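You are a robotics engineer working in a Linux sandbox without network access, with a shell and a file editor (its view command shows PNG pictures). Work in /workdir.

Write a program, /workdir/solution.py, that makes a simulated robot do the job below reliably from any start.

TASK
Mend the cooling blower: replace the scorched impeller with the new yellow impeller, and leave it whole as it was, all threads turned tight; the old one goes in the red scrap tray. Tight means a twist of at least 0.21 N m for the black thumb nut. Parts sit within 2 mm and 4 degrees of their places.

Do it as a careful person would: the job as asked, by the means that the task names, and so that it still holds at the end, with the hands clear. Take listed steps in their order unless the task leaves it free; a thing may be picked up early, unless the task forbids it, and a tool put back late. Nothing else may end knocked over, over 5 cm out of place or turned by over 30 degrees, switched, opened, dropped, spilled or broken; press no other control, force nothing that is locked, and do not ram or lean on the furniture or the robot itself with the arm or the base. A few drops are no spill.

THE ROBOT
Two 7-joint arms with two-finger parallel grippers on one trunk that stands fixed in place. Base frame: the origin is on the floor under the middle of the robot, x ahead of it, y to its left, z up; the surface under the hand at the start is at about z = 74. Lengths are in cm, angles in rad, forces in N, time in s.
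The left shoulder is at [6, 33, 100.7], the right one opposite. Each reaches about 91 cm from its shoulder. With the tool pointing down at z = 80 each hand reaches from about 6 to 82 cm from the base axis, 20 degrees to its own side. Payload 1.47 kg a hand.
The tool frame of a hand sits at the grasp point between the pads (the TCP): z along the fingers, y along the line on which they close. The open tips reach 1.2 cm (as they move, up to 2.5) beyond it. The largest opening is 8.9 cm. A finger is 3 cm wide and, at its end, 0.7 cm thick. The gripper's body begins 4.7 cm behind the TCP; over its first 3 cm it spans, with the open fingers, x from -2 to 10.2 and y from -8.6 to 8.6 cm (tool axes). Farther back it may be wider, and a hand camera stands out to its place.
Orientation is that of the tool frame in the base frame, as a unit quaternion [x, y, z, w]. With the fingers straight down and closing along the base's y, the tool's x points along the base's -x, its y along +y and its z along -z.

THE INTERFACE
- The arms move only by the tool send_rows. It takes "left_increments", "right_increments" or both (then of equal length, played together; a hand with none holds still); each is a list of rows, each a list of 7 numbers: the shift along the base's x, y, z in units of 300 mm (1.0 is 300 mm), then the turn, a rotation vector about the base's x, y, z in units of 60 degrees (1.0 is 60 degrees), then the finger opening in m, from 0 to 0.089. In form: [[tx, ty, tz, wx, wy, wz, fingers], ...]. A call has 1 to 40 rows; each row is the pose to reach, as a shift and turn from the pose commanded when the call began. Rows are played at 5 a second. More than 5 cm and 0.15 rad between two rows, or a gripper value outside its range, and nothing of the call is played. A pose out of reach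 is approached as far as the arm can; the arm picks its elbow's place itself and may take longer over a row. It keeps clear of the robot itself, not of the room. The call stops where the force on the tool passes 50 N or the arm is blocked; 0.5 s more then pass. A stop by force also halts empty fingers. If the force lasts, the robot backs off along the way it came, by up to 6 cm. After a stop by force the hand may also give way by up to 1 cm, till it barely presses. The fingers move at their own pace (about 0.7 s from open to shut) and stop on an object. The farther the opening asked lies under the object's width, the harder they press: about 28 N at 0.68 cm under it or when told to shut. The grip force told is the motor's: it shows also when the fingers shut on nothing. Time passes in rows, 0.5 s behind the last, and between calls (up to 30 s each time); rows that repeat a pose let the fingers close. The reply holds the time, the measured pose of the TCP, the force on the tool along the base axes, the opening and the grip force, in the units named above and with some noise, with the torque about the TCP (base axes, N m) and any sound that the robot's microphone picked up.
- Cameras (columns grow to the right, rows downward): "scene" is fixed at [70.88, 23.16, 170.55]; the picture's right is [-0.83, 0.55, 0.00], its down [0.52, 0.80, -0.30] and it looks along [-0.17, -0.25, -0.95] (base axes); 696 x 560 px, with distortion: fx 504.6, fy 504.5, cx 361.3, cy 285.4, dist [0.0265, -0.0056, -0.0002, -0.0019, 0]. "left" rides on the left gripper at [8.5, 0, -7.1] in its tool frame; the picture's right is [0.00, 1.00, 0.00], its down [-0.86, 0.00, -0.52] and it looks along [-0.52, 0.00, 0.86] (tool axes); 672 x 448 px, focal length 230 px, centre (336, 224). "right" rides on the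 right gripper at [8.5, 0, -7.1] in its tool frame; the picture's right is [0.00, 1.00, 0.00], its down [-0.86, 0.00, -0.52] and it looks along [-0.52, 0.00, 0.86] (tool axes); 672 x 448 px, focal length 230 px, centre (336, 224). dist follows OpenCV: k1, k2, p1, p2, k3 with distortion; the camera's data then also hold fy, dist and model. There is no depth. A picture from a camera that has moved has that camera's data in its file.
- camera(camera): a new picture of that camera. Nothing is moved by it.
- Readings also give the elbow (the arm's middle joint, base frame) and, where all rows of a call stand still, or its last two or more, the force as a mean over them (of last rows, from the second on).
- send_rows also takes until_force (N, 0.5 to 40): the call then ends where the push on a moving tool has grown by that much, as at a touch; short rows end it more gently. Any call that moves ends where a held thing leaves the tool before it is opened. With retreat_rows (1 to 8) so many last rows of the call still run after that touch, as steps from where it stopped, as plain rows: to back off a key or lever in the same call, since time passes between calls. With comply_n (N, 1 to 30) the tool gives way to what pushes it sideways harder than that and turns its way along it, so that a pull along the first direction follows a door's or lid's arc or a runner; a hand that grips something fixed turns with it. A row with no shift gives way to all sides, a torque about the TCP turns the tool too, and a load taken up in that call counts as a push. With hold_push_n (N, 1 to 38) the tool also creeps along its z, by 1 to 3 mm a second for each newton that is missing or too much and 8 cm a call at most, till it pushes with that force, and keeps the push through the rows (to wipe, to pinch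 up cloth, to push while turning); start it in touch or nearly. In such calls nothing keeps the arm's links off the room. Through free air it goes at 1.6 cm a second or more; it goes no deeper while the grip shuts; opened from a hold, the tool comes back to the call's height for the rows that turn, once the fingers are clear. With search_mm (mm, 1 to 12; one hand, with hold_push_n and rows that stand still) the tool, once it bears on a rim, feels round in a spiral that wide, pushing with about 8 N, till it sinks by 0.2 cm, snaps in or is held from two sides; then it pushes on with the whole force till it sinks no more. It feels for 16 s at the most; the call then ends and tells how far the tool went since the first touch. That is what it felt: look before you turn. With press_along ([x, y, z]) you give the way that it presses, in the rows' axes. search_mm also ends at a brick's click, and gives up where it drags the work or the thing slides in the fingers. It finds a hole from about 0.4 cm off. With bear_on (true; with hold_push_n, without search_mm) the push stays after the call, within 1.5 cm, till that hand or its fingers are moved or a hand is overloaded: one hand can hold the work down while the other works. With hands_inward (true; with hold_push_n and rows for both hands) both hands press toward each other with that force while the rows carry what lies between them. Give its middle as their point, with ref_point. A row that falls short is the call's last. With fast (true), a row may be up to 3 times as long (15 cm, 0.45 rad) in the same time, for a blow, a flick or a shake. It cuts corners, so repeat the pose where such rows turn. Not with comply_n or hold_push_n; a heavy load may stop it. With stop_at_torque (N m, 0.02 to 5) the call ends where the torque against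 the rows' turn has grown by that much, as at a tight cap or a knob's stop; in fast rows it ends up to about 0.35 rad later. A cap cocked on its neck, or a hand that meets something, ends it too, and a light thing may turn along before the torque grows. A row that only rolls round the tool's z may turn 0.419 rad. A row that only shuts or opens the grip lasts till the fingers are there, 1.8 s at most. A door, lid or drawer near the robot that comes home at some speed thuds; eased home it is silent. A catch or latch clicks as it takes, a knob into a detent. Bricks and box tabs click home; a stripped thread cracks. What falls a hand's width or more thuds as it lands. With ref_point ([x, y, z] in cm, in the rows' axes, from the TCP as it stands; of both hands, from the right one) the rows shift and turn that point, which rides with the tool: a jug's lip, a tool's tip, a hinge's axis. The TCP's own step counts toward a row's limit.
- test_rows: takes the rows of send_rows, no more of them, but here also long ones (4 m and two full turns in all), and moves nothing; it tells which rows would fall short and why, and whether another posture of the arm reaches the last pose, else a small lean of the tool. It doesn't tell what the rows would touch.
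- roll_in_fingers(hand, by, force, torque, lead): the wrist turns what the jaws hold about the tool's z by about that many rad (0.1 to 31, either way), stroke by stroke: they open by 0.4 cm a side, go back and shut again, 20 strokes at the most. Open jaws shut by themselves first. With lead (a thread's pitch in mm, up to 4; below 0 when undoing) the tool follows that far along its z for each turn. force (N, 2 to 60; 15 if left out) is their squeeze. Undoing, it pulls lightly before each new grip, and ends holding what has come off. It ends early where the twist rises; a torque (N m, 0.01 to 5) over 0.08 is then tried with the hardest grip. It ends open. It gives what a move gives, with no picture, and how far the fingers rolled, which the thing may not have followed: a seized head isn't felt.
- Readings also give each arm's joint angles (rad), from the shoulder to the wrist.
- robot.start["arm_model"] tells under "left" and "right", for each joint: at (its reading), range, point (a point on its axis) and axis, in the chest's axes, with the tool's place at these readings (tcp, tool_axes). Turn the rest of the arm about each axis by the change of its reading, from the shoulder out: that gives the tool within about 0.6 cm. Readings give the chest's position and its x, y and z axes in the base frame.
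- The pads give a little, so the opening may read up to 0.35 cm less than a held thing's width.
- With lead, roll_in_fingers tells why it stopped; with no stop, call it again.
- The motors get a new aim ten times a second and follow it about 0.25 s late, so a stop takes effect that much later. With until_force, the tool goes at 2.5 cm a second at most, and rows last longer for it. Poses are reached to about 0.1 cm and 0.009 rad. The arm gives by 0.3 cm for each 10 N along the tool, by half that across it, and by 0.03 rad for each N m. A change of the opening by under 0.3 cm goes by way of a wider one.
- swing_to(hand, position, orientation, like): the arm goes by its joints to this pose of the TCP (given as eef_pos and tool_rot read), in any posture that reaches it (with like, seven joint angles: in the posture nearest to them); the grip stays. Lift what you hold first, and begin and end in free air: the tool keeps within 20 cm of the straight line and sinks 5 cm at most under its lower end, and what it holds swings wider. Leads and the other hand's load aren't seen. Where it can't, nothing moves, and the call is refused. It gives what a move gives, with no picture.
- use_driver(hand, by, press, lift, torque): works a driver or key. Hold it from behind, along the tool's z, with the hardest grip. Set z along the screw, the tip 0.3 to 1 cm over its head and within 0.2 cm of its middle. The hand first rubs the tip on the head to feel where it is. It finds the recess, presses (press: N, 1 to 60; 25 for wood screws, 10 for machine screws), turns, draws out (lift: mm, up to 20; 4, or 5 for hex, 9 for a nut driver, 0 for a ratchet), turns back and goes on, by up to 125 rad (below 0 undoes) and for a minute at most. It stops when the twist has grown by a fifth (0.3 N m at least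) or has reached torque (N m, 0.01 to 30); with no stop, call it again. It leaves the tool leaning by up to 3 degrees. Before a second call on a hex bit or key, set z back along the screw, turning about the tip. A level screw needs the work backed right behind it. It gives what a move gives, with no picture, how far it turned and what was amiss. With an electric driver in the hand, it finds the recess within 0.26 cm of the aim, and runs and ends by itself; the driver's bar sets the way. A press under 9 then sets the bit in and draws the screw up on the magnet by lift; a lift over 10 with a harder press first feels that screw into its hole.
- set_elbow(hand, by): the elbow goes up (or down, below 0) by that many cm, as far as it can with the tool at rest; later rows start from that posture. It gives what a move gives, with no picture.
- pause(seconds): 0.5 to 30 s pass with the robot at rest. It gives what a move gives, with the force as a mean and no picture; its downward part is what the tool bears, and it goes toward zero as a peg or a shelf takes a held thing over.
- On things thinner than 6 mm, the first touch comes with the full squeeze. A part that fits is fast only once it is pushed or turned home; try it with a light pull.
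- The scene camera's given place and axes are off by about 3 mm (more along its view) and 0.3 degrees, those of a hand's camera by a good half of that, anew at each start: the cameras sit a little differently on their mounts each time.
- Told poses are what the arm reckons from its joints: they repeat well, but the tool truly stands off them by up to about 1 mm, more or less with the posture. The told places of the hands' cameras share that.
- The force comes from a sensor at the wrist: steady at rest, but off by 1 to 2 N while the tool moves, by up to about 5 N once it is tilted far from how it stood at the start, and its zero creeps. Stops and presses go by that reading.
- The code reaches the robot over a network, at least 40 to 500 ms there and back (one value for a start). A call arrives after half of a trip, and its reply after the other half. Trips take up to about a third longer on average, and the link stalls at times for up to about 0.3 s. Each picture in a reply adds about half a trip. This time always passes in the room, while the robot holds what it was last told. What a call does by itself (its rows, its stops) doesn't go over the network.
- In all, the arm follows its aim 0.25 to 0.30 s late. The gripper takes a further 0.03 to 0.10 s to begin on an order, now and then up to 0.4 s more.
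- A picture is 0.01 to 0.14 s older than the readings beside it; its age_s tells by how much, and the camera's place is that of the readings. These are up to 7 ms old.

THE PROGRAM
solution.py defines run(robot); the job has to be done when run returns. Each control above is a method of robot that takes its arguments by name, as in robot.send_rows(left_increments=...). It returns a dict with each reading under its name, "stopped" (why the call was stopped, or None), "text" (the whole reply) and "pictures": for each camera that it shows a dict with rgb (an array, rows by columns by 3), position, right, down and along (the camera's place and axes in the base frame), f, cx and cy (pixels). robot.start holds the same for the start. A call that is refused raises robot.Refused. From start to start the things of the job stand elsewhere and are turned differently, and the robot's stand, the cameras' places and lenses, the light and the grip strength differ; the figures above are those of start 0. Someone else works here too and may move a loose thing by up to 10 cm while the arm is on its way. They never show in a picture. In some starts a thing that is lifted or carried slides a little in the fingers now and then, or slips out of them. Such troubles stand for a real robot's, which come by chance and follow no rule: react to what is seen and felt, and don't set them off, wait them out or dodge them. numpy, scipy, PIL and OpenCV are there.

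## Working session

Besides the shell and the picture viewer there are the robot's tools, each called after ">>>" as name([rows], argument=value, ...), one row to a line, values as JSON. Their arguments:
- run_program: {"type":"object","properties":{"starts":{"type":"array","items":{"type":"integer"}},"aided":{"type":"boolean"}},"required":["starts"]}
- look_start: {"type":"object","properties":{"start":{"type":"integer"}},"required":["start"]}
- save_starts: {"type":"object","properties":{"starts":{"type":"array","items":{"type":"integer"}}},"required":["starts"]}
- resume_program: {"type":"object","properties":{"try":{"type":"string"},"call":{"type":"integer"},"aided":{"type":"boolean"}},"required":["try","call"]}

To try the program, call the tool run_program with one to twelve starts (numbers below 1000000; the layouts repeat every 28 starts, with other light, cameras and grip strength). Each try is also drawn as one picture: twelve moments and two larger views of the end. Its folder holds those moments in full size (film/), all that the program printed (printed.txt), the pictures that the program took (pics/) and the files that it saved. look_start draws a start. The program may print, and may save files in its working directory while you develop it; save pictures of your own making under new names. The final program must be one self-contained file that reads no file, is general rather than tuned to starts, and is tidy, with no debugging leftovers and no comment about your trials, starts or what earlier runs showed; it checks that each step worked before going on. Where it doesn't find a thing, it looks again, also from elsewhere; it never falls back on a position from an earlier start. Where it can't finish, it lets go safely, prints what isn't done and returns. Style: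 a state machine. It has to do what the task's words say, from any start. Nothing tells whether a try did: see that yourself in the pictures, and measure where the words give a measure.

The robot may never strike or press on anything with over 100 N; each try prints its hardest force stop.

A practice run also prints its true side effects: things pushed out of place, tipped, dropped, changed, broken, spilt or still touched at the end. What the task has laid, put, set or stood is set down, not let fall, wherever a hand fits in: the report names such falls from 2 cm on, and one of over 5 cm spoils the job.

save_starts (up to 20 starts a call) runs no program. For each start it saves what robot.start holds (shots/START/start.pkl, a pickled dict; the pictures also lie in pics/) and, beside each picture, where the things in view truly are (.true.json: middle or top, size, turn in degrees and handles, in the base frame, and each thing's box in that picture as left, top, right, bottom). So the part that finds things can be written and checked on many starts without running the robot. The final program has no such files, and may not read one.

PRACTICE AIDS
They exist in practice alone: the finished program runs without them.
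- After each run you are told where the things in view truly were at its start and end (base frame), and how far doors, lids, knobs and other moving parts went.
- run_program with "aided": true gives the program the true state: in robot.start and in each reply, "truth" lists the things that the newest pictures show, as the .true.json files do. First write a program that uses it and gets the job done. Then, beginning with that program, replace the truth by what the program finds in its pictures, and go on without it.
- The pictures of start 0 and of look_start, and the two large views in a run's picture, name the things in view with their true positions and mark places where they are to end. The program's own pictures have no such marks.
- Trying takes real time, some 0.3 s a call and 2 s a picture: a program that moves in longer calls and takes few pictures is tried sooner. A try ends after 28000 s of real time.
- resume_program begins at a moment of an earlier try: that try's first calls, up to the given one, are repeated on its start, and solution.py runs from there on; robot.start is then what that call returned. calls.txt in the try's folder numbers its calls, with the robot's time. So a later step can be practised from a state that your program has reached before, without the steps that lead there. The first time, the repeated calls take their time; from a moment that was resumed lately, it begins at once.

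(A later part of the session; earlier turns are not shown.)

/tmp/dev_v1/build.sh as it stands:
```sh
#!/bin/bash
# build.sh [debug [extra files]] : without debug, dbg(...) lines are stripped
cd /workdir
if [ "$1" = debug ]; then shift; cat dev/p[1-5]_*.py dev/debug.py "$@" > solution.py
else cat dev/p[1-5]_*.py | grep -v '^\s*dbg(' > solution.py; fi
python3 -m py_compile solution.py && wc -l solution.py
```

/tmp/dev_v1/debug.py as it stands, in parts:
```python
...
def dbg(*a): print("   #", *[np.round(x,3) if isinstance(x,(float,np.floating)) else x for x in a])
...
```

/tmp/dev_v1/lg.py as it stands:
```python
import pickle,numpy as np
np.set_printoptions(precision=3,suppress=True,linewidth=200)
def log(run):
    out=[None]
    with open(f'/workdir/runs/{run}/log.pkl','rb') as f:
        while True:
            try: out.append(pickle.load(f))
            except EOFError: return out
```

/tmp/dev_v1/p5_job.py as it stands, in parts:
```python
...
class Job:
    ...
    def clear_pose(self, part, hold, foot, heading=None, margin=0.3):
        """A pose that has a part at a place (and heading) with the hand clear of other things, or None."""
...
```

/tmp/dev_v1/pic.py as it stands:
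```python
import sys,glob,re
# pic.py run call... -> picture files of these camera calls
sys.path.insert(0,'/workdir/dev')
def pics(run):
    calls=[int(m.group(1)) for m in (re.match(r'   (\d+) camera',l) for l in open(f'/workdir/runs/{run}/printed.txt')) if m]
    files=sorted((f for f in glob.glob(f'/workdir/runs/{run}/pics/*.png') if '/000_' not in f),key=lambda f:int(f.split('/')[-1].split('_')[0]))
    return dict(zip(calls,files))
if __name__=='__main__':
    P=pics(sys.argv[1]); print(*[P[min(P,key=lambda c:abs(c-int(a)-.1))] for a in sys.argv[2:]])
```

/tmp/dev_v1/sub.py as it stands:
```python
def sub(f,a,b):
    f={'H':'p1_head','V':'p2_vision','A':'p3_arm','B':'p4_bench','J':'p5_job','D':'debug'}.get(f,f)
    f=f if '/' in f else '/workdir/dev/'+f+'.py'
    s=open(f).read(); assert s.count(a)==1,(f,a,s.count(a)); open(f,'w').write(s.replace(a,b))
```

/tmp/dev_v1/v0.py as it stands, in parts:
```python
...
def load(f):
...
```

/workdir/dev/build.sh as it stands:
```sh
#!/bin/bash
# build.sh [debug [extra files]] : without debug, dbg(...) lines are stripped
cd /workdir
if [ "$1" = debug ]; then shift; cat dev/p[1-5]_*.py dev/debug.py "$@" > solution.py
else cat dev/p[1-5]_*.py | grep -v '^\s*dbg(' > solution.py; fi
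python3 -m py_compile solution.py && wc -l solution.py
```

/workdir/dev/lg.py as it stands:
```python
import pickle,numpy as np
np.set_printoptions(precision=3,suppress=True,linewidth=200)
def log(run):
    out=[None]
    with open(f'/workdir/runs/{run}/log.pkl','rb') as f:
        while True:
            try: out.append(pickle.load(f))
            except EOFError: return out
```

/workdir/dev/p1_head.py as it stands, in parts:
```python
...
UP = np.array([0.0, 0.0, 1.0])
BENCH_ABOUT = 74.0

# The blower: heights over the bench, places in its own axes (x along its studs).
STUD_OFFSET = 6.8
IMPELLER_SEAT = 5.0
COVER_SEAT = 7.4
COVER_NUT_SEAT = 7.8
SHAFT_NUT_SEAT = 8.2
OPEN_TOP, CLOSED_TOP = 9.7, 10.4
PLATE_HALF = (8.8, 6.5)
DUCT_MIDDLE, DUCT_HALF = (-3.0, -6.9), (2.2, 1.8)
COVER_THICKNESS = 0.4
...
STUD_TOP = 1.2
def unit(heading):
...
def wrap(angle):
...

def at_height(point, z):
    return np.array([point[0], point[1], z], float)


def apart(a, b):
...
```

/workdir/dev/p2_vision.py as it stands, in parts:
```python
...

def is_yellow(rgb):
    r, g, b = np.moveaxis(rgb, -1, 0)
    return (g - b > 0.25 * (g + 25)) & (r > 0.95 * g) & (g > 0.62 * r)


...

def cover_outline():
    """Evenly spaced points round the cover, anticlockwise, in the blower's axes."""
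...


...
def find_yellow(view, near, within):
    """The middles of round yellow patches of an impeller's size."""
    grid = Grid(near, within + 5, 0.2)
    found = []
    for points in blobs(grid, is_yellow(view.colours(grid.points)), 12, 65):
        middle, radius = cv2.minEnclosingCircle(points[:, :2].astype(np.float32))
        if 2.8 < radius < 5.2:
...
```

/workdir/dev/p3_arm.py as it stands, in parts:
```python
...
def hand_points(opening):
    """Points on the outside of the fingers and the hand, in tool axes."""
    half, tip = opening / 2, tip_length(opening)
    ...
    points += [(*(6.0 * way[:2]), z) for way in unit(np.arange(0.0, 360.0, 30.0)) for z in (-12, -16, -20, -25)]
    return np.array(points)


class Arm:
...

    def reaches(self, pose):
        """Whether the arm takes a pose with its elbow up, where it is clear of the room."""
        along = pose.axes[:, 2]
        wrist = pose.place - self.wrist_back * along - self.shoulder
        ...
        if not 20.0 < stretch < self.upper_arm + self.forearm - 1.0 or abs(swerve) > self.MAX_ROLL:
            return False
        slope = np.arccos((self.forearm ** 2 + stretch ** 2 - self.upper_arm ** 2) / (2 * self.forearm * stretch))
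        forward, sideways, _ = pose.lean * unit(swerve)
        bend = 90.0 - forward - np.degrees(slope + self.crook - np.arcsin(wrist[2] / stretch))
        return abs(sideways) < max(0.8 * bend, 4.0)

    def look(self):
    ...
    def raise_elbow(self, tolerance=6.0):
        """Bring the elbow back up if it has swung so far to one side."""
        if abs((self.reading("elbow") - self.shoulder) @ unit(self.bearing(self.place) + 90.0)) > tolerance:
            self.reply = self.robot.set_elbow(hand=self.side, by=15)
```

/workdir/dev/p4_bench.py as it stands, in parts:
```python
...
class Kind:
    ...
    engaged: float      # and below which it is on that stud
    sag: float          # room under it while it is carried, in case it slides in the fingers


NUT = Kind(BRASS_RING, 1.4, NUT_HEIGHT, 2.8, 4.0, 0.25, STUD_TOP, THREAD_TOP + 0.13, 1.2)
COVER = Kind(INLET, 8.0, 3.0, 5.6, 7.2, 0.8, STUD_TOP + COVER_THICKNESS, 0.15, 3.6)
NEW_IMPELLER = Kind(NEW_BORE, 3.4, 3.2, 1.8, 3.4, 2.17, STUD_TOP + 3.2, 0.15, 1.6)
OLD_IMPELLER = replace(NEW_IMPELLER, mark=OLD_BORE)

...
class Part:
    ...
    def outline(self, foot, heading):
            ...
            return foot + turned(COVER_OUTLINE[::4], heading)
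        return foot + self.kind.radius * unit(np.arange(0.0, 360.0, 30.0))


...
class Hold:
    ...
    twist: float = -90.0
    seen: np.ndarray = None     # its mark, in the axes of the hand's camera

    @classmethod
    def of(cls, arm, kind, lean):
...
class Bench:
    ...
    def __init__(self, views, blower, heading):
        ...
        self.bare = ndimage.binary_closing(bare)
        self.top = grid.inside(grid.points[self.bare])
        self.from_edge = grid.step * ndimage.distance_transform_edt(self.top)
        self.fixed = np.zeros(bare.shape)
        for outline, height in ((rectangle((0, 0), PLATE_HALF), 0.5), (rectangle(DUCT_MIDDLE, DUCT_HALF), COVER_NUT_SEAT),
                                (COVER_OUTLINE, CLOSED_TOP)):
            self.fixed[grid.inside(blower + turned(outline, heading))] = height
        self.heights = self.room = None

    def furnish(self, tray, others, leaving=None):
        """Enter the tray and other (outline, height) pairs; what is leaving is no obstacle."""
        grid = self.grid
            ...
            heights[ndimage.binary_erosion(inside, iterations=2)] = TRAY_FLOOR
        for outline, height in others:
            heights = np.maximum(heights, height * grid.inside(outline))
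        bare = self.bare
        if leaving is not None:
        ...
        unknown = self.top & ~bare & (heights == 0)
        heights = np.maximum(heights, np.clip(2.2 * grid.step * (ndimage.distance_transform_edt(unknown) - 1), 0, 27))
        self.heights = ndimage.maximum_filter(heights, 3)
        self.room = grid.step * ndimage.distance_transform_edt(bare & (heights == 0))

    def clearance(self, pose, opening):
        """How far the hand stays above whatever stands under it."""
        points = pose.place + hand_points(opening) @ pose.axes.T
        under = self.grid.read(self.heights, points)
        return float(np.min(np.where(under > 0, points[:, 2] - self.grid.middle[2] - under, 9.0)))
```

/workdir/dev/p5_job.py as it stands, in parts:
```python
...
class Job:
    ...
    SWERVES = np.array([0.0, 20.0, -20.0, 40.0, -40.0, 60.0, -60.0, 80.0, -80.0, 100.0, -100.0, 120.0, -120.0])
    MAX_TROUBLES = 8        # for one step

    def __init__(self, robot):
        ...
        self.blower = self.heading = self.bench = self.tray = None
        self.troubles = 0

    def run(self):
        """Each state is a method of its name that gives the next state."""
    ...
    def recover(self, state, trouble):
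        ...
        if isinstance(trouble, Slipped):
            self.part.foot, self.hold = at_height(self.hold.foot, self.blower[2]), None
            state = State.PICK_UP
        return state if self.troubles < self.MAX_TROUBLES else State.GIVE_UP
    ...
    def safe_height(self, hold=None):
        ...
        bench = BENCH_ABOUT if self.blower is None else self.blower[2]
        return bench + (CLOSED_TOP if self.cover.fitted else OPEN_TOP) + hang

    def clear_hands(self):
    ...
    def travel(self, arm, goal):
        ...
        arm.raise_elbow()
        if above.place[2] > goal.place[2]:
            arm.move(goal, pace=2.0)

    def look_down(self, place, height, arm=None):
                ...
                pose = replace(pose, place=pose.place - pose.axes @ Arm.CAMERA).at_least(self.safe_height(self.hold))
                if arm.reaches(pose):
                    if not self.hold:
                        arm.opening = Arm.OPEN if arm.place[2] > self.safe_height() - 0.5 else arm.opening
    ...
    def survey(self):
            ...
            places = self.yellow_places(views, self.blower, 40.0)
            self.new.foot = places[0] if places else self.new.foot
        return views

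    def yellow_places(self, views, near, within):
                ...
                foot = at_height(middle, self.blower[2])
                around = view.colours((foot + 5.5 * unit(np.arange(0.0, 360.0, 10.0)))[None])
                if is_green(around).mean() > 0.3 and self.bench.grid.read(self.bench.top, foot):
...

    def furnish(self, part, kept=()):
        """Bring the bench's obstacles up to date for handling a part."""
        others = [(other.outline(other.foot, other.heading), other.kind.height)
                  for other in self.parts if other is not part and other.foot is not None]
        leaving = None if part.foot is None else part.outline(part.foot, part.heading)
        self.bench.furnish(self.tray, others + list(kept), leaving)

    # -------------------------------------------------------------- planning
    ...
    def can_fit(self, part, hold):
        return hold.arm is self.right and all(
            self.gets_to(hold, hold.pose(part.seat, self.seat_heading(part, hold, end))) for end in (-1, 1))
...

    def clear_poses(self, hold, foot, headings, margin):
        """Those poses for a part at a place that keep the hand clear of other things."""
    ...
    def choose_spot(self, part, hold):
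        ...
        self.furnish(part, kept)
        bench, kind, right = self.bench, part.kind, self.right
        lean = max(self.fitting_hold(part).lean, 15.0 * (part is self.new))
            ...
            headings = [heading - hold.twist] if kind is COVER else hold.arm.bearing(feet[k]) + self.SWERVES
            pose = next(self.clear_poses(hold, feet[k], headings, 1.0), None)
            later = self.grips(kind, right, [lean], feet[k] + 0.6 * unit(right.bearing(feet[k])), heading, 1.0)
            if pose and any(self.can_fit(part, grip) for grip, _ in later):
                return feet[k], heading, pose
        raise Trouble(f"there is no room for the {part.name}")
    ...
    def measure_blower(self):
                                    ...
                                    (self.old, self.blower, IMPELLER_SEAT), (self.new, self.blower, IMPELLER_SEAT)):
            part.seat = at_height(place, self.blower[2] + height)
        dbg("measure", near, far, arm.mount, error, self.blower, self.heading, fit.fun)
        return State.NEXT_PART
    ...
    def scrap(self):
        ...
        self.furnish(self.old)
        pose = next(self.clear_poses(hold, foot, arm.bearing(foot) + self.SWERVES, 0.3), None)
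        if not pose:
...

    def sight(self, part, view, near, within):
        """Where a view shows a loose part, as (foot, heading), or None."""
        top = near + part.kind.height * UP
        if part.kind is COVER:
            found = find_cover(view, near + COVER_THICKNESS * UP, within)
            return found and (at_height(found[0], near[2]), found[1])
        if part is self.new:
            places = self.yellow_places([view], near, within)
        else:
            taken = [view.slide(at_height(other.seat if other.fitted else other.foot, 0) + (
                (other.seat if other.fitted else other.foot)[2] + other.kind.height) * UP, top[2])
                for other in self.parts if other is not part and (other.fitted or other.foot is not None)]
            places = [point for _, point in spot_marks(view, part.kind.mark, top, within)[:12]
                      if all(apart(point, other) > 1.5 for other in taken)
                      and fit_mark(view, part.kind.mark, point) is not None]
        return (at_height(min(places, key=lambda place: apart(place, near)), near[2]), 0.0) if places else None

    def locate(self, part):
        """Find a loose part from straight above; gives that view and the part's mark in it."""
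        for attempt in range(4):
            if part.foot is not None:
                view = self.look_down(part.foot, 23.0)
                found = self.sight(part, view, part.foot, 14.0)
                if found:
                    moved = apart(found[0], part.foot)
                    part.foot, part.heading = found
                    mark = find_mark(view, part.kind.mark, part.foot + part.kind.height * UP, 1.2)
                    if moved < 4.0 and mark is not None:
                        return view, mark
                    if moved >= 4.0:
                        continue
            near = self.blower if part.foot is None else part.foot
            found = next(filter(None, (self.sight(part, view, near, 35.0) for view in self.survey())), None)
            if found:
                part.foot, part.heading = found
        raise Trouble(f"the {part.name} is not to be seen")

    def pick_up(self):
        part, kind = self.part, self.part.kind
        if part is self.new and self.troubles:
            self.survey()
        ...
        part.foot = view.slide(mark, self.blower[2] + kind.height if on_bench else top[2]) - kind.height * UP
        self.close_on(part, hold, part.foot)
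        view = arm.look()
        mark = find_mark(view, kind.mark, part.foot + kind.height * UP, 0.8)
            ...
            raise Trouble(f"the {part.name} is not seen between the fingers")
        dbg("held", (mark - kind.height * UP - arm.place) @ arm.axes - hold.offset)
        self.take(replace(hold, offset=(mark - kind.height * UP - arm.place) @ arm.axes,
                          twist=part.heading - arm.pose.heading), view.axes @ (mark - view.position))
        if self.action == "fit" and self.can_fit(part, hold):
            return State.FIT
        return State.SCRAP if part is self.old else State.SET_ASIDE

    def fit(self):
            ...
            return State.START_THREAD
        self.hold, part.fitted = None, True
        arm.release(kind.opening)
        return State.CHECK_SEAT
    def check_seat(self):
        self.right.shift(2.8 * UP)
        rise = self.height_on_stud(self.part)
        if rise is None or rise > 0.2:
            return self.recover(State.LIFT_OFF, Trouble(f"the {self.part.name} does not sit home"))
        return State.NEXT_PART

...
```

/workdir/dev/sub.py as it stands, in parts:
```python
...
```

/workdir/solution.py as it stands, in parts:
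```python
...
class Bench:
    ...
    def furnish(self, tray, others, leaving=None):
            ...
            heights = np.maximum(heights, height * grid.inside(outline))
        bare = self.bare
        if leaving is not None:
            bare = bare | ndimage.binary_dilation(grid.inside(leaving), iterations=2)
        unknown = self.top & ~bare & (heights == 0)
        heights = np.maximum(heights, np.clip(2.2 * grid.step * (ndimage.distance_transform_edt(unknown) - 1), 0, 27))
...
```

View /tmp/a.png

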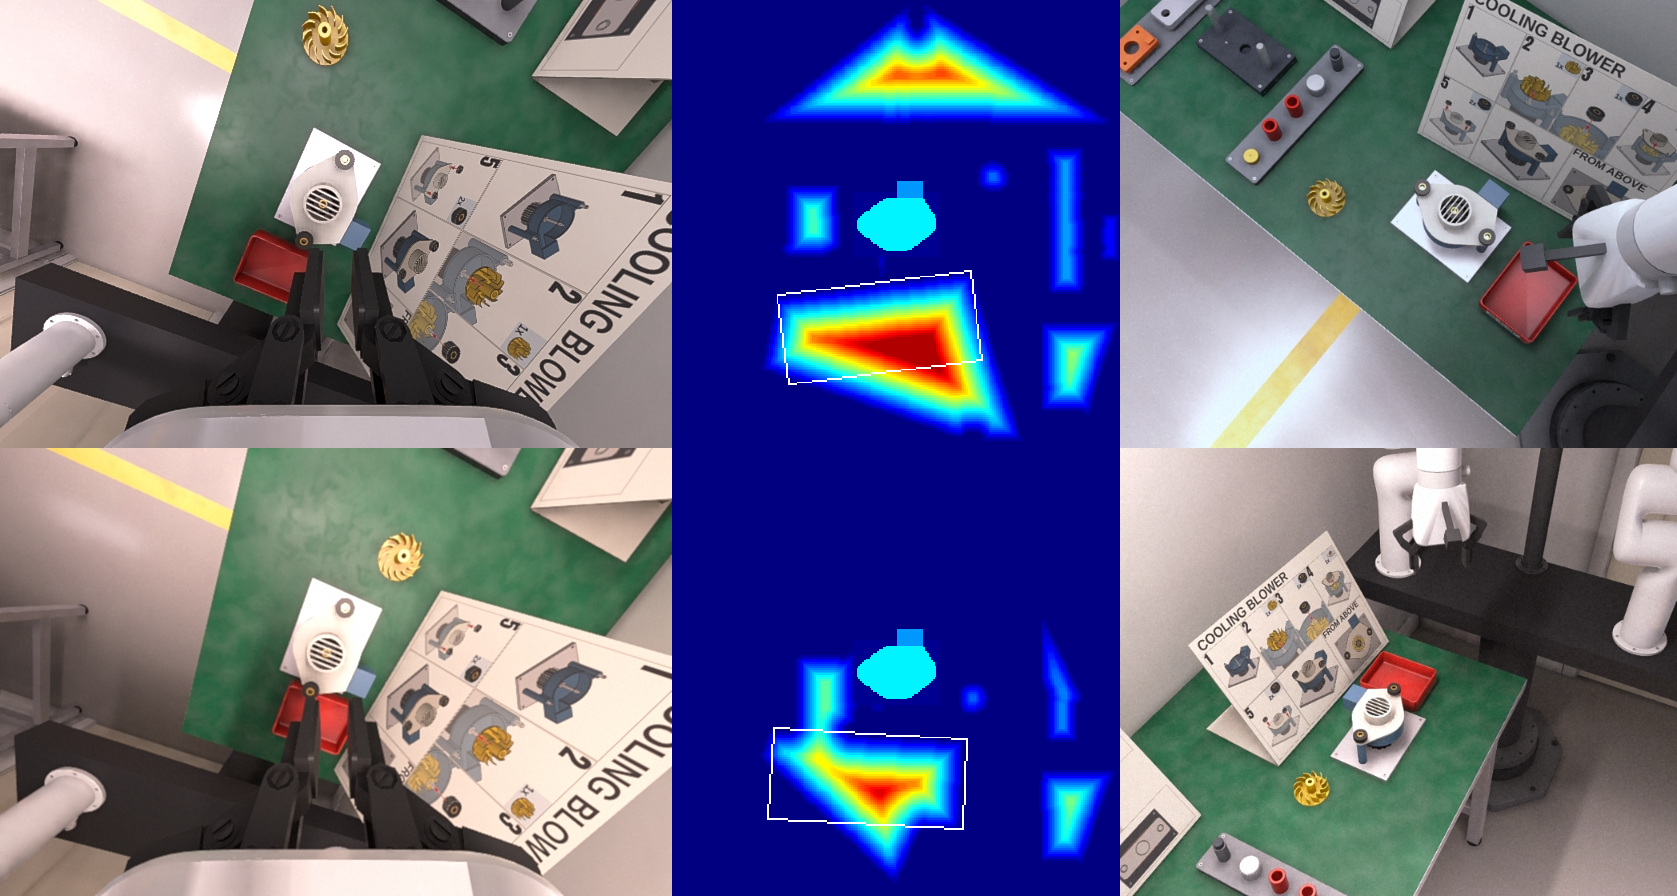

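```bash
cd /workdir
python3 - <<'E'
import sys,glob,os; sys.path.insert(0,'/workdir/dev')
from lg import *
for d in sorted(glob.glob('runs/009*/log.pkl')+glob.glob('runs/010*/log.pkl')):
    run=d.split('/')[1]; L=log(run)
    for i,e in enumerate(L):
        if not e: continue
        n,a,r=e
        if r.get('stopped') and 'left the tool' in r['stopped']:
            s='left' if 'left_increments' in a else 'right'
            p=np.array(r[s+'_eef_pos'])
            later=next((x[2] for x in L[i+1:] if x[0]=='camera'),r)
            c=[t for t in later['truth'] if 'centre' in t and np.linalg.norm(np.array(t['centre'])[:2]-p[:2])<9 and 'tray' not in t['name']]
            print(run,i,round(r['time_s']),p,[(t['name'][:9],t['centre'],t['tilt']) for t in c])
    z=[(r['right_elbow'][2],i,r['right_eef_pos'],r['right_joint angles'][2]) for i,e in enumerate(L) if e for r in [e[2]] if 'right_elbow' in r]
    print('   ',run,'lowest elbow',min(z))
E
```

```text
    009_start0 lowest elbow (110.6, 174, [59.91, 10.59, 76.94], 0.316)
    009_start11 lowest elbow (112.41, 373, [65.15, 0.62, 77.0], 0.304)
    009_start13 lowest elbow (111.21, 174, [73.21, -8.24, 85.31], 0.583)
    009_start2 lowest elbow (108.9, 259, [79.16, -10.88, 78.88], 0.208)
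    009_start25 lowest elbow (104.81, 267, [83.26, -0.61, 78.74], 0.188)
    009_start27 lowest elbow (110.89, 108, [73.3, -3.01, 84.87], 0.469)
    009_start5 lowest elbow (110.2, 146, [67.9, -1.85, 76.87], 0.433)
009_start8 444 772 [ 63.39 -17.47  85.37] [('blower co', [65.1, -10.2, 82.9], 177), ('black thu', [68.6, -18.4, 74.7], 0)]
    009_start8 lowest elbow (109.61, 261, [78.51, -13.52, 78.95], 0.087)
    010_start1 lowest elbow (107.62, 282, [74.9, 5.2, 78.86], 0.098)
    010_start10 lowest elbow (102.1, 379, [81.57, 6.97, 81.62], 0.728)
    010_start12 lowest elbow (109.08, 154, [61.57, 8.23, 76.71], 0.654)
    010_start15 lowest elbow (109.81, 274, [73.26, 4.04, 79.01], 0.178)
    010_start2 lowest elbow (109.1, 271, [79.14, -10.83, 78.87], 0.049)
    010_start21 lowest elbow (110.89, 333, [73.99, -0.59, 78.93], -0.126)
010_start22 290 513 [60.76 -3.47 88.89] [('yellow im', [61.5, -3.0, 80.6], 0)]
    010_start22 lowest elbow (103.99, 282, [85.3, -1.97, 79.89], 0.031)
    010_start25 lowest elbow (105.39, 282, [83.23, -0.6, 79.06], 0.07)
    010_start26 lowest elbow (109.68, 287, [80.32, -16.83, 79.0], 0.056)
    010_start4 lowest elbow (110.6, 280, [74.79, -1.88, 78.88], 0.126)
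    010_start7 lowest elbow (111.71, 162, [70.11, -8.02, 76.9], 0.188)
010_start8 292 541 [ 76.25 -12.75  90.38] [('yellow im', [78.7, -13.4, 75.6], 0), ('black thu', [71.8, -18.4, 74.7], 0)]
    010_start8 lowest elbow (109.6, 304, [78.62, -13.47, 79.0], 0.037)
```

```bash
cd /workdir; cp -r dev /tmp/dev_v2; python3 - <<'E'
import sys; sys.path.insert(0,'dev')
from sub import sub
# ---- vision
sub('V','''def is_yellow(rgb):
    r, g, b = np.moveaxis(rgb, -1, 0)
    return (g - b > 0.25 * (g + 25)) & (r > 0.95 * g) & (g > 0.62 * r)
''','''def is_yellow(rgb, depth=0.25):
    r, g, b = np.moveaxis(rgb, -1, 0)
    return (g - b > depth * (g + 25)) & (r > 0.95 * g) & (g > 0.62 * r)


def is_yellowish(rgb):
    """Yellow, also where glare has washed it out."""
    return is_yellow(rgb) | (is_yellow(rgb, 0.12) & (brightness(rgb) > 110))
''')
sub('V','''    grid = Grid(near, within + 5, 0.2)
    found = []
    for points in blobs(grid, is_yellow(view.colours(grid.points)), 12, 65):
''','''    grid = Grid(near, within + 5, 0.2)
    rgb, found = view.colours(grid.points), []
    for points in blobs(grid, is_yellow(rgb), 12, 65) + blobs(grid, is_yellowish(rgb), 24, 65):
''')
sub('V','''def cover_outline():''','''def range_marks(view, other, mark, near, within, rises):
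    """The middles of marks that two views agree on, at any of some heights over near."""
    for level in near[2] + rises:
        for _, point in spot_marks(view, mark, view.slide(near, level), within)[:8]:
            point = fit_mark(view, mark, point)
            match = None if point is None else find_mark(other, mark, point, 0.6)
            if match is not None:
                middle, miss = cross_sights([(view, point), (other, match)])
                if miss < 0.1 and abs(middle[2] - level) < 1.0:
                    yield middle


def cover_outline():''')
# ---- arm
sub('A','''    def reaches(self, pose):
        """Whether the arm takes a pose with its elbow up, where it is clear of the room."""
''','''    def elbow_height(self, pose):
        """How high the raised elbow is in a pose; minus infinity if the arm cannot take the pose so."""
''')
sub('A','''            return False
        slope = np.arccos((self.forearm ** 2 + stretch ** 2 - self.upper_arm ** 2) / (2 * self.forearm * stretch))
        forward, sideways, _ = pose.lean * unit(swerve)
        bend = 90.0 - forward - np.degrees(slope + self.crook - np.arcsin(wrist[2] / stretch))
        return abs(sideways) < max(0.8 * bend, 4.0)
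''','''            return -np.inf
        slope = np.arccos((self.forearm ** 2 + stretch ** 2 - self.upper_arm ** 2) / (2 * self.forearm * stretch))
        slope -= np.arcsin(wrist[2] / stretch)
        forward, sideways, _ = pose.lean * unit(swerve)
        bend = 90.0 - forward - np.degrees(slope + self.crook)
        if abs(sideways) >= max(0.8 * bend, 4.0):
            return -np.inf
        return self.shoulder[2] + wrist[2] + self.forearm * np.sin(slope)

    def reaches(self, pose):
        return self.elbow_height(pose) > -np.inf
''')
sub('A','''        """Bring the elbow back up if it has swung so far to one side."""
        if abs((self.reading("elbow") - self.shoulder) @ unit(self.bearing(self.place) + 90.0)) > tolerance:
''','''        """Bring the elbow back up if it has swung so far to one side, or less far where it is low."""
        elbow = self.reading("elbow") - self.shoulder
        if abs(elbow @ unit(self.bearing(self.place) + 90.0)) > np.clip(elbow[2] - 7.0, 1.5, tolerance):
''')
sub('A','''    """Points on the outside of the fingers and the hand, in tool axes."""''','''    """Points on the outside of the hand and on its camera's line of sight to the pads, in tool axes."""''')
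sub('A','''    return np.array(points)
''','''    points += [(x, 0.0, 1.0 - x) for x in (2.0, 3.0, 4.0, 5.0)]
    return np.array(points)
''')
# ---- head
sub('H','''OPEN_TOP, CLOSED_TOP = 9.7, 10.4
PLATE_HALF = (8.8, 6.5)
''','''OPEN_TOP = 9.7
HOUSING_BORE = 4.7
PLATE_HALF, PLATE_TOP = (8.8, 6.5), 0.8
''')
sub('H','''BENCH_ABOUT = 74.0
''','''BENCH_ABOUT = 74.0
LEAFLET_TOP = 27.0
''')
sub('H','''def at_height(point, z):''','''def circle(radius, count=12):
    return radius * unit(np.linspace(0.0, 360.0, count, endpoint=False))


def at_height(point, z):''')
# ---- bench
sub('B','''in case it slides in the fingers
''','''in case it slides in the fingers
    tint: Callable = None
''')
sub('B','''STUD_TOP + 3.2, 0.15, 1.6)
OLD_IMPELLER = replace(NEW_IMPELLER, mark=OLD_BORE)''','''STUD_TOP + 3.2, 0.15, 1.6, is_yellowish)
OLD_IMPELLER = replace(NEW_IMPELLER, mark=OLD_BORE, tint=is_scorched)''')
sub('B','''        return foot + self.kind.radius * unit(np.arange(0.0, 360.0, 30.0))
''','''        return foot + circle(self.kind.radius)

    @property
    def top(self):
        """The middle of its top, or None while it is carried or not yet found."""
        foot = self.seat if self.fitted else self.foot
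        return None if foot is None else foot + self.kind.height * UP

    def tops(self):
        """The outlines of its upper faces."""
        if self.kind is not COVER:
            return [self.outline(self.top, self.heading)]
        return [self.outline(self.top - (COVER.height - COVER_THICKNESS) * UP, self.heading),
                self.top + circle(COVER.width / 2)]
''')
sub('B','''        self.top = grid.inside(grid.points[self.bare])
''','''        self.top = grid.inside(np.vstack(blobs(grid, self.bare, 40, np.inf)))
''')
sub('B','''        for outline, height in ((rectangle((0, 0), PLATE_HALF), 0.5), (rectangle(DUCT_MIDDLE, DUCT_HALF), COVER_NUT_SEAT),
                                (COVER_OUTLINE, CLOSED_TOP)):
            self.fixed[grid.inside(blower + turned(outline, heading))] = height
''','''        shapes = [(rectangle((0, 0), PLATE_HALF), PLATE_TOP), (rectangle(DUCT_MIDDLE, DUCT_HALF), COVER_NUT_SEAT),
                  (COVER_OUTLINE, COVER_SEAT), (circle(HOUSING_BORE, 24), IMPELLER_SEAT)]
        shapes += [(circle(0.3) + [x, 0, 0], SHAFT_NUT_SEAT + STUD_TOP) for x in (-STUD_OFFSET, 0, STUD_OFFSET)]
        for outline, height in shapes:
            self.fixed[grid.inside(blower + turned(outline, heading))] = height
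''')
sub('B','''    def furnish(self, tray, others, leaving=None):
        """Enter the tray and other (outline, height) pairs; what is leaving is no obstacle."""''','''    def furnish(self, tray, tops, leaving=None):
        """Enter the tray and the outlines of the parts' tops; what is leaving is no obstacle.

        Whatever else hides the mat is taken to rise from its edges as steeply as the leaflet.
        """''')
sub('B','''        for outline, height in others:
            heights = np.maximum(heights, height * grid.inside(outline))
''','''        for outline in tops:
            heights = np.maximum(heights, (outline[0, 2] - grid.middle[2]) * grid.inside(outline))
''')
sub('B','''        heights = np.maximum(heights, np.clip(2.2 * grid.step * (ndimage.distance_transform_edt(unknown) - 1), 0, 27))
''','''        rise = 2.2 * grid.step * (ndimage.distance_transform_edt(unknown) - 1)
        heights = np.maximum(heights, np.clip(rise, 0, LEAFLET_TOP))
''')
sub('B','''    def clearance(self, pose, opening):
        """How far the hand stays above whatever stands under it."""
        points = pose.place + hand_points(opening) @ pose.axes.T
        under = self.grid.read(self.heights, points)
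        return float(np.min(np.where(under > 0, points[:, 2] - self.grid.middle[2] - under, 9.0)))
''','''    def crowding(self, pose, opening, margin):
        """How much the hand's points lack, all told, of being a margin above what stands under them."""
        points = pose.place + hand_points(opening) @ pose.axes.T
        under = self.grid.read(self.heights, points)
        return float(np.clip(self.grid.middle[2] + under + margin - points[:, 2], 0.0, 2.0) @ (under > 0))
''')
# ---- job
sub('J','''        self.troubles = 0

    def run(self):''','''        self.troubles, self.tried = 0, []

    def run(self):''')
sub('J','''            self.part.foot, self.hold = at_height(self.hold.foot, self.blower[2]), None
''','''            self.part.heading = self.hold.arm.pose.heading + self.hold.twist
            self.part.foot, self.hold = at_height(self.hold.foot, self.blower[2]), None
''')
sub('J','''        return bench + (CLOSED_TOP if self.cover.fitted else OPEN_TOP) + hang
''','''        return max([bench + OPEN_TOP] + [part.top[2] for part in self.parts if part.top is not None]) + hang
''')
sub('J','''        if above.place[2] > goal.place[2]:
            arm.move(goal, pace=2.0)
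''','''        if above.place[2] > goal.place[2] and arm.shift(goal.place - arm.place, pace=0.5, guard=8.0):
            raise Trouble("the hand met something on its way down")
''')
sub('J','''                if arm.reaches(pose):
                    if not self.hold:''','''                while self.bench and self.bench.crowding(pose, Arm.OPEN, 1.0):
                    pose = pose.raised(1.0)
                if arm.reaches(pose):
                    if not self.hold:''')
sub('J','''            self.new.foot = places[0] if places else self.new.foot
        return views''','''            self.new.foot = places[0] if places else self.new.foot
        self.furnish()
        return views''')
sub('J','''(foot + 5.5 * unit(np.arange(0.0, 360.0, 10.0)))[None])''','''foot + circle(5.5, 36)[None])''')
sub('J','''    def furnish(self, part, kept=()):
        """Bring the bench's obstacles up to date for handling a part."""
        others = [(other.outline(other.foot, other.heading), other.kind.height)
                  for other in self.parts if other is not part and other.foot is not None]
        leaving = None if part.foot is None else part.outline(part.foot, part.heading)
        self.bench.furnish(self.tray, others + list(kept), leaving)
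''','''    def others(self, part):
        return [other for other in self.parts if other is not part and other.top is not None]

    def furnish(self, part=None, planned=()):
        """Bring the bench's obstacles up to date for handling a part."""
        tops = [outline for other in self.others(part) + list(planned) for outline in other.tops()]
        leaving = part.outline(part.foot, part.heading) if part and part.foot is not None else None
        self.bench.furnish(self.tray, tops, leaving)
''')
a=open('dev/p5_job.py').read()
i=a.index('    def clear_poses('); k=a.index('        bench, kind, right = self.bench, part.kind, self.right')
a=a[:i]+'''    def clear_pose(self, hold, foot, headings, margin):
        """The first pose for a part at a place that keeps the hand clear of other things, or None."""
        for pose in (hold.pose(foot, heading) for heading in headings):
            if self.gets_to(hold, pose) and not self.bench.crowding(pose, hold.kind.opening, margin):
                return pose
        return None

    def grips(self, hold, foot, heading):
        """The (hold, pose) pairs, one for each heading of the hand, that reach a part standing at a place."""
        headings = [heading + 90.0, heading - 90.0] if hold.kind is COVER else []
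        for pose in (hold.pose(foot, way) for way in headings + list(hold.arm.bearing(foot) + self.SWERVES)):
            if self.gets_to(hold, pose):
                yield replace(hold, twist=heading - pose.heading), pose

    def choose_grip(self, part):
        """The hold and pose for taking a loose part: if possible, a hold that will do for fitting it."""
        def cost(grip):
            hold, pose = grip
            low_elbow = max(self.blower[2] + LEAFLET_TOP + 8.0 - hold.arm.elbow_height(pose), 0.0)
            return (hold.lean + 25.0 * (not self.can_fit(part, hold)) + 10.0 * low_elbow * (hold.arm is self.right)
                    + 30.0 * self.bench.crowding(pose, part.kind.opening, 0.3)
                    + 30.0 * sum(abs(wrap(pose.heading - heading)) < 30.0 for heading in self.tried))

        self.furnish(part)
        holds = [Hold.of(arm, part.kind, lean) for arm in (self.right, self.left) for lean in self.LEANS]
        holds += [replace(hold, offset=hold.offset - [0.9, 0.0, 0.0], exact=False) for hold in holds if not hold.lean]
        grips = [grip for hold in holds for grip in self.grips(hold, part.foot, part.heading)]
        if not grips:
            raise Trouble(f"no hand gets at the {part.name}")
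        return min(grips, key=cost)

    def choose_spot(self, part, hold):
        """A bare place (foot, heading, pose) to stand a part on, from which it can be fitted."""
        planned = []
        if part.kind is NUT and self.action == "remove" and self.cover.fitted:
            foot, heading, _ = self.choose_spot(self.cover, self.fitting_hold(self.cover))
            planned = [replace(self.cover, fitted=False, foot=foot, heading=heading)]
        self.furnish(part, planned)
'''+a[k:]
i=a.index('    def sight(self'); k=a.index('        self.close_on(part, hold, part.foot)\n        view = arm.look()')
a=a[:i]+'''    def sight(self, part, view, near, within):
        """Where a view shows a part standing on the mat, as (foot, heading), or None."""
        near = at_height(near, self.blower[2])
        top = near + part.kind.height * UP
        if part.kind is COVER:
            found = find_cover(view, near + COVER_THICKNESS * UP, within)
            return found and (at_height(found[0], near[2]), found[1])
        if part is self.new:
            places = self.yellow_places([view], near, within)
        else:
            places = [point for _, point in spot_marks(view, part.kind.mark, top, within)[:12]
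                      if self.may_be(part, view, point) and fit_mark(view, part.kind.mark, point) is not None]
        return (at_height(min(places, key=lambda place: apart(place, near)), near[2]), 0.0) if places else None

    def may_be(self, part, view, mark):
        """Whether a mark has the part's colour round it and is not another part's own."""
        tint = part.kind.tint
        if tint and tint(view.colours(mark - 2.0 * UP + circle(2.3, 24)[None])).mean() < 0.4:
            return False
        if any(apart(view.slide(mark, other.top[2]), other.top) < 1.0 and mark[2] < other.top[2] + 0.5
               for other in self.others(part)):
            return False
        return bool(self.bench.grid.read(self.bench.top, mark))

    def range_part(self, part, view, within):
        """The top of a part that may lie at any height, from a second view beside the first; or None."""
        arm, near = self.nearer_arm(part.foot), at_height(part.foot, self.blower[2] + part.kind.height)
        for side in (90.0, -90.0):
            other = self.look_down(near + 7.0 * unit(arm.bearing(near) + side), 24.0, arm)
            tops = [top for top in range_marks(view, other, part.kind.mark, near, within, np.arange(11.0))
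                    if self.may_be(part, view, top)]
            if tops:
                return min(tops, key=lambda top: apart(top, near))
        return None

    def locate(self, part):
        """Find a loose part, first where it was left, then all over the bench; True if it stands on the mat."""
        for _ in range(4):
            if part.foot is not None:
                near, view = part.foot, self.look_down(part.foot, 24.0)
                found = self.sight(part, view, near, 14.0)
                if found:
                    part.foot, part.heading = found
                    if apart(part.foot, near) > 4.0:
                        continue
                    if not self.troubles:
                        return True
                top = self.range_part(part, view, 2.0 if found else 12.0)
                dbg("ranged", part.name, found, top)
                if top is not None:
                    foot = top - part.kind.height * UP
                    on_mat = abs(foot[2] - self.blower[2]) < 0.3
                    part.foot = at_height(foot, self.blower[2]) if on_mat else foot
                    return on_mat and bool(found)
            near = self.blower if part.foot is None else part.foot
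            found = next(filter(None, (self.sight(part, view, near, 35.0) for view in self.survey())), None)
            part.foot, part.heading = found or (self.blower, part.heading)
        raise Trouble(f"the {part.name} is not to be seen")

    def pick_up(self):
        part, kind = self.part, self.part.kind
        if self.tried:
            self.survey()
        on_mat = self.locate(part)
        hold, pose = self.choose_grip(part)
        self.tried.append(pose.heading)
        arm = hold.arm
        arm.opening = kind.opening
        self.travel(arm, pose.raised(4.0))
        mark = find_mark(arm.look(), kind.mark, part.top, 1.2)
        dbg("pick", arm.side, hold.lean, pose.heading, self.can_fit(part, hold), part.top, mark, part.heading, arm.elbow_height(pose))
        if mark is None:
            raise Trouble(f"the {part.name} is no longer where it was seen")
        part.foot = mark - kind.height * UP
'''+a[k:]
open('dev/p5_job.py','w').write(a)
sub('J','''        self.take(replace(hold, offset=(mark - kind.height * UP - arm.place) @ arm.axes,
                          twist=part.heading - arm.pose.heading), view.axes @ (mark - view.position))
        if self.action == "fit" and self.can_fit(part, hold):
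''','''        self.take(replace(hold, offset=(mark - kind.height * UP - arm.place) @ arm.axes,
                          twist=part.heading - arm.pose.heading), view.axes @ (mark - view.position))
        self.tried = []
        if self.action == "fit" and on_mat and self.can_fit(part, hold):
''')
sub('J','''            pose = next(self.clear_poses(hold, feet[k], headings, 1.0), None)
            later = self.grips(kind, right, [lean], feet[k] + 0.6 * unit(right.bearing(feet[k])), heading, 1.0)
            if pose and any(self.can_fit(part, grip) for grip, _ in later):
''','''            pose = self.clear_pose(hold, feet[k], headings, 1.0)
            later = self.grips(Hold.of(right, kind, lean), feet[k] + 0.6 * unit(right.bearing(feet[k])), heading)
            if pose and any(self.can_fit(part, grip) and not bench.crowding(at, kind.opening, 1.0) for grip, at in later):
''')
sub('J','''next(self.clear_poses(hold, foot, arm.bearing(foot) + self.SWERVES, 0.3), None)''','''self.clear_pose(hold, foot, arm.bearing(foot) + self.SWERVES, 0.3)''')
sub('J','''        return hold.arm is self.right and all(''','''        return hold.arm is self.right and hold.exact and all(''')
sub('B','''in the axes of the hand's camera
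''','''in the axes of the hand's camera
    exact: bool = True          # False for a hold by the very edge of the pads, to get a part out of a corner
''')
sub('J','''        self.right.shift(2.8 * UP)
        rise = self.height_on_stud(self.part)
        if rise is None or rise > 0.2:
            return self.recover(State.LIFT_OFF, Trouble(f"the {self.part.name} does not sit home"))
''','''        part, hold = self.part, self.fitting_hold(self.part)
        self.travel(self.right, hold.pose(part.seat + 2.8 * UP, self.seat_heading(part, hold)))
        rise = self.height_on_stud(part)
        if rise is None or rise > 0.2:
            return self.recover(State.LIFT_OFF, Trouble(f"the {part.name} does not sit home"))
''')
sub('J','''        self.hold, part.fitted = None, True
        arm.release(kind.opening)''','''        self.hold, part.fitted, part.heading = None, True, self.heading
        arm.release(kind.opening)''')
sub('J','''            part.seat = at_height(place, self.blower[2] + height)
''','''            part.seat, part.heading = at_height(place, self.blower[2] + height), self.heading
''')
sub('J','''        self.troubles = 0
        if not self.steps:''','''        self.troubles, self.tried = 0, []
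        if not self.steps:''')
E
grep -n "CLOSED_TOP\|clearance\|clear_poses" dev/p*.py; dev/build.sh debug; grep -n "truth black\|no longer" runs/010_start4/printed.txt | head -20; grep -n "fit the shaft nut" -A8 runs/010_start4/printed.txt | cut -c1-120
```

```text
1429 solution.py
8:      truth black thumb nut (49.7, -3.0, 82.5) 180.0 0
9:      truth black thumb nut (56.5, -3.0, 82.9) 180.0 0
10:      truth black thumb nut (63.3, -3.0, 82.5) 180.0 0
102:      truth black thumb nut (45.4, -13.4, 74.7) 158.0 0
172:      truth black thumb nut (70.2, -8.6, 74.7) -139.0 0
266:      truth black thumb nut (59.8, -14.2, 74.7) 174.0 0
342:      truth black thumb nut (52.1, -13.1, 74.8) 179.0 0
343:  PICK_UP: the shaft nut is no longer where it was seen
347:      truth black thumb nut (51.6, -13.1, 74.7) 180.0 0
353:  PICK_UP: the shaft nut is no longer where it was seen
360:  PICK_UP: the shaft nut is no longer where it was seen
367:  PICK_UP: the shaft nut is no longer where it was seen
374:  PICK_UP: the shaft nut is no longer where it was seen
381:  PICK_UP: the shaft nut is no longer where it was seen
388:  PICK_UP: the shaft nut is no longer where it was seen
395:  PICK_UP: the shaft nut is no longer where it was seen
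335:fit the shaft nut
336-   299 r 1 t=541 p=[56.53, -3.0, 87.33] h=30.4 F=[0.1, 0.2, -0.4] T=[-0.04, 0.01, 0.0] w=3.4 g=0.1 j3=0.2   
337-   300 r 5 t=542 p=[53.27, -16.41, 88.2] h=19.0 F=[0.3, -0.2, -0.6] T=[0.04, 0.05, 0.02] w=3.4 g=0.1 j3=0.1   
338-   301 camera right
339-   302 r 6 t=545 p=[59.81, -14.23, 87.47] h=-20.6 F=[0.1, -0.2, -0.2] T=[0.04, 0.02, -0.01] w=4.0 g=0.0 j3=0.1   
340-   303 r 4 t=546 p=[59.72, -14.27, 80.71] h=-20.5 F=[0.3, 0.0, 0.2] T=[-0.01, 0.04, -0.01] w=4.0 g=0.1 j3=0.1   
341-   304 camera right
342-      truth black thumb nut (52.1, -13.1, 74.8) 179.0 0
343-  PICK_UP: the shaft nut is no longer where it was seen
--
399:Not done: fit the shaft nut, fit the cover, fit the far cover nut, fit the near cover nut
400-                                                                                                                    
```

```bash
cd /workdir; python3 - <<'E'
import sys; sys.path.insert(0,'dev')
from sub import sub
a=open('dev/p5_job.py').read()
i=a.index('    def range_part(self'); k=a.index('    def pick_up(self):')
a=a[:i]+'''    def range_part(self, part, view, near, within):
        """The foot of a part that may lie at any height, from a second view beside the first; or None."""
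        arm, near = self.nearer_arm(near), at_height(near, self.blower[2] + part.kind.height)
        for side in (90.0, -90.0):
            other = self.look_down(near + 7.0 * unit(arm.bearing(near) + side), self.CLOSE_LOOK, arm)
            tops = [top for top in range_marks(view, other, part.kind.mark, near, within, np.arange(11.0))
                    if self.may_be(part, view, top)]
            if tops:
                return min(tops, key=lambda top: apart(top, near)) - part.kind.height * UP
        return None

    def likely_places(self, part):
        """Where to look for a loose part: where it was left, all over the mat, on the blower, in the tray."""
        left_at = self.blower if part.foot is None else part.foot
        yield left_at
        for view in self.survey():
            found = self.sight(part, view, left_at, 35.0)
            if found:
                yield found[0]
        yield self.blower
        if self.tray is not None:
            yield self.tray.mean(0)

    def locate(self, part):
        """Find a loose part from close above; True if it stands squarely on the mat."""
        for place in self.likely_places(part):
            view = self.look_down(place, self.CLOSE_LOOK)
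            found = self.sight(part, view, place, 14.0)
            if found and apart(found[0], place) > 4.0:
                place, view = found[0], self.look_down(found[0], self.CLOSE_LOOK)
                found = self.sight(part, view, place, 6.0)
            if found and not self.troubles:
                part.foot, part.heading = found
                return True
            foot = self.range_part(part, view, place, 12.0)
            dbg("ranged", part.name, found, foot)
            if foot is not None:
                on_mat = bool(found) and np.linalg.norm(foot - found[0]) < 0.6 and foot[2] < self.blower[2] + 0.3
                part.foot, part.heading = found if on_mat else (foot, part.heading)
                return on_mat
        raise Trouble(f"the {part.name} is not to be seen")

'''+a[k:]
open('dev/p5_job.py','w').write(a)
sub('J','''    MAX_TROUBLES = 8 ''','''    CLOSE_LOOK = 24.0       # the camera's height over the bench
    MAX_TROUBLES = 8 ''')
sub('J','''        dbg("held", ''','''        if on_mat:
            self.bench.bare |= self.bench.footprint(part.outline(part.foot, part.heading))
        dbg("held", ''')
sub('B','''        bare = self.bare
        if leaving is not None:
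            bare = bare | ndimage.binary_dilation(grid.inside(leaving), iterations=2)
''','''        bare = self.bare if leaving is None else self.bare | self.footprint(leaving)
''')
sub('B','''    def furnish(self, tray''','''    def footprint(self, outline):
        return ndimage.binary_dilation(self.grid.inside(outline), iterations=2)

    def furnish(self, tray''')
E
dev/build.sh debug; cat > /tmp/t4.py <<'E'
import sys,time,pickle; sys.path.insert(0,'/workdir/dev'); sys.path.insert(0,'/workdir')
from solution import *
from v0 import load
from pic import pics
from lg import log
class R: pass
def job(run):
    r=R(); r.start=pickle.load(open(f'shots/{int(run.split("start")[1])%28}/start.pkl','rb')); j=Job(r)
    P=pics(run); L=log(run); ks=sorted(P)
    k=[i for i,c in enumerate(ks) if 'scene' in P[c]][1]
    views=[View(load(P[c])) for c in ks[k-2:k+1]]
    T={t['name']:t for t in L[ks[k]][2]['truth']}
    j.blower=bl=at_height(T['blower cover']['centre'],74); j.heading=0.
    j.bench=Bench(views,bl,0.)
    trays=[find_tray(views[k],bl+3.6*UP,35) for k in (1,0,2)]; j.tray=next((t for t in trays if t is not None),None)
    for part, place, height in ((j.near_nut, bl-[6.8,0,0], COVER_NUT_SEAT), (j.far_nut, bl+[6.8,0,0], COVER_NUT_SEAT),(j.cover, bl, COVER_SEAT), (j.shaft_nut, bl, SHAFT_NUT_SEAT),(j.old, bl, IMPELLER_SEAT), (j.new, bl, IMPELLER_SEAT)):
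        part.seat=at_height(place,74+height)
    j.new.foot=j.yellow_places(views,bl,40)[0]
    return j,trays
if __name__=='__main__':
  for s in (10,22,25,8,1,4,26):
    j,trays=job(f'010_start{s}'); t=time.time()
    h,p=j.choose_grip(j.new); print(s,[t is not None for t in trays],j.new.foot,h.arm.side,h.lean,h.exact,round(p.heading),round(h.arm.elbow_height(p),1),round(time.time()-t,2))
    if h.arm is j.left:
        j.action='fit'; print('   spot',j.choose_spot(j.new,h))
    if s==4:
        j.cover.fitted=False; j.shaft_nut.fitted=False;j.shaft_nut.foot=np.array([51.6,-13.1,74])
        h,p=j.choose_grip(j.shaft_nut); print('   nut',h.arm.side,h.lean,h.exact,round(p.heading),j.bench.crowding(p,4.0,.3))
  v=View(load('runs/010_start7/pics/317_right.png')); print(find_yellow(v,np.array([75.8,-13.8,75.2]),14))
E
python3 /tmp/t4.py
```

```text
1440 solution.py
10 [True, False, True] [82.112  7.209 74.   ] left 26.0 True -19 107.9 0.04
   spot (array([61.5,  8.9, 74. ]), 0.0, Pose(place=array([61.349,  8.966, 79.088]), heading=np.float64(-23.46112531195688), lean=26.0))
22 [True, False, True] [83.755 -8.052 74.   ] right 34.0 True 18 108.7 0.04
25 [True, False, True] [83.99 -0.14 74.  ] left 38.0 True -23 104.7 0.04
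   spot (array([61.5,  4. , 74. ]), 0.0, Pose(place=array([60.909,  4.309, 79.076]), heading=np.float64(-27.608537489815188), lean=38.0))
8 [True, False, True] [ 78.2 -13.5  74. ] right 12.0 True 15 110.2 0.06
1 [True, False, True] [75.2  5.3 74. ] right 26.0 True 29 110.0 0.05
4 [True, False, True] [74.6 -1.5 74. ] right 15.0 True 25 110.6 0.05
   nut right 12.0 True 64 7.467288501381219
26 [True, False, True] [ 80.1   -16.744  74.   ] right 15.0 True 12 110.0 0.05
[array([ 75.7, -13.9,  75.2])]
```

```bash
cd /workdir; cat > /tmp/t5.py <<'E'
exec(open('/tmp/t4.py').read().split("if __name__")[0])
j,_=job('010_start4')
j.cover.fitted=False; j.shaft_nut.fitted=False;j.shaft_nut.foot=np.array([51.6,-13.1,74]); j.furnish(j.shaft_nut)
for arm in (j.right,j.left):
  for dx in (0,.9):
    h=Hold.of(arm,NUT,0); h=replace(h,offset=h.offset-[dx,0,0])
    print(arm.side,dx,[(round(p.heading),round(j.bench.crowding(p,4.0,.3),1)) for _,p in j.grips(h,j.shaft_nut.foot,0)])
b=j.bench; c=b.grid.cells(j.shaft_nut.foot)
h=cv2.applyColorMap((b.heights*9).astype(np.uint8),cv2.COLORMAP_JET); cv2.circle(h,tuple(c),3,(255,255,255))
h=cv2.resize(h[c[1]-45:c[1]+45,c[0]-45:c[0]+45][::-1],(448,448),interpolation=cv2.INTER_NEAREST)
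P=pics('010_start4'); k=sorted(c for c in P if c>304)[0]
cv2.imwrite('/tmp/a.png',np.hstack([h,cv2.imread(P[k])]))
E
python3 /tmp/t5.py
```

```text
right 0 [(24, 28.0), (44, 30.5), (4, 23.3), (64, 31.3), (-16, 31.7), (84, 45.5), (-36, 31.0), (104, 40.2), (-56, 23.2), (124, 30.6), (-76, 17.9), (144, 30.3), (-96, 9.9)]
right 0.9 [(24, 32.1), (44, 37.6), (4, 29.4), (64, 46.8), (-16, 31.5), (84, 49.0), (-36, 28.7), (104, 46.6), (-56, 19.2), (124, 40.2), (-76, 14.0), (144, 31.5), (-96, 8.3)]
left 0 []
left 0.9 []
```

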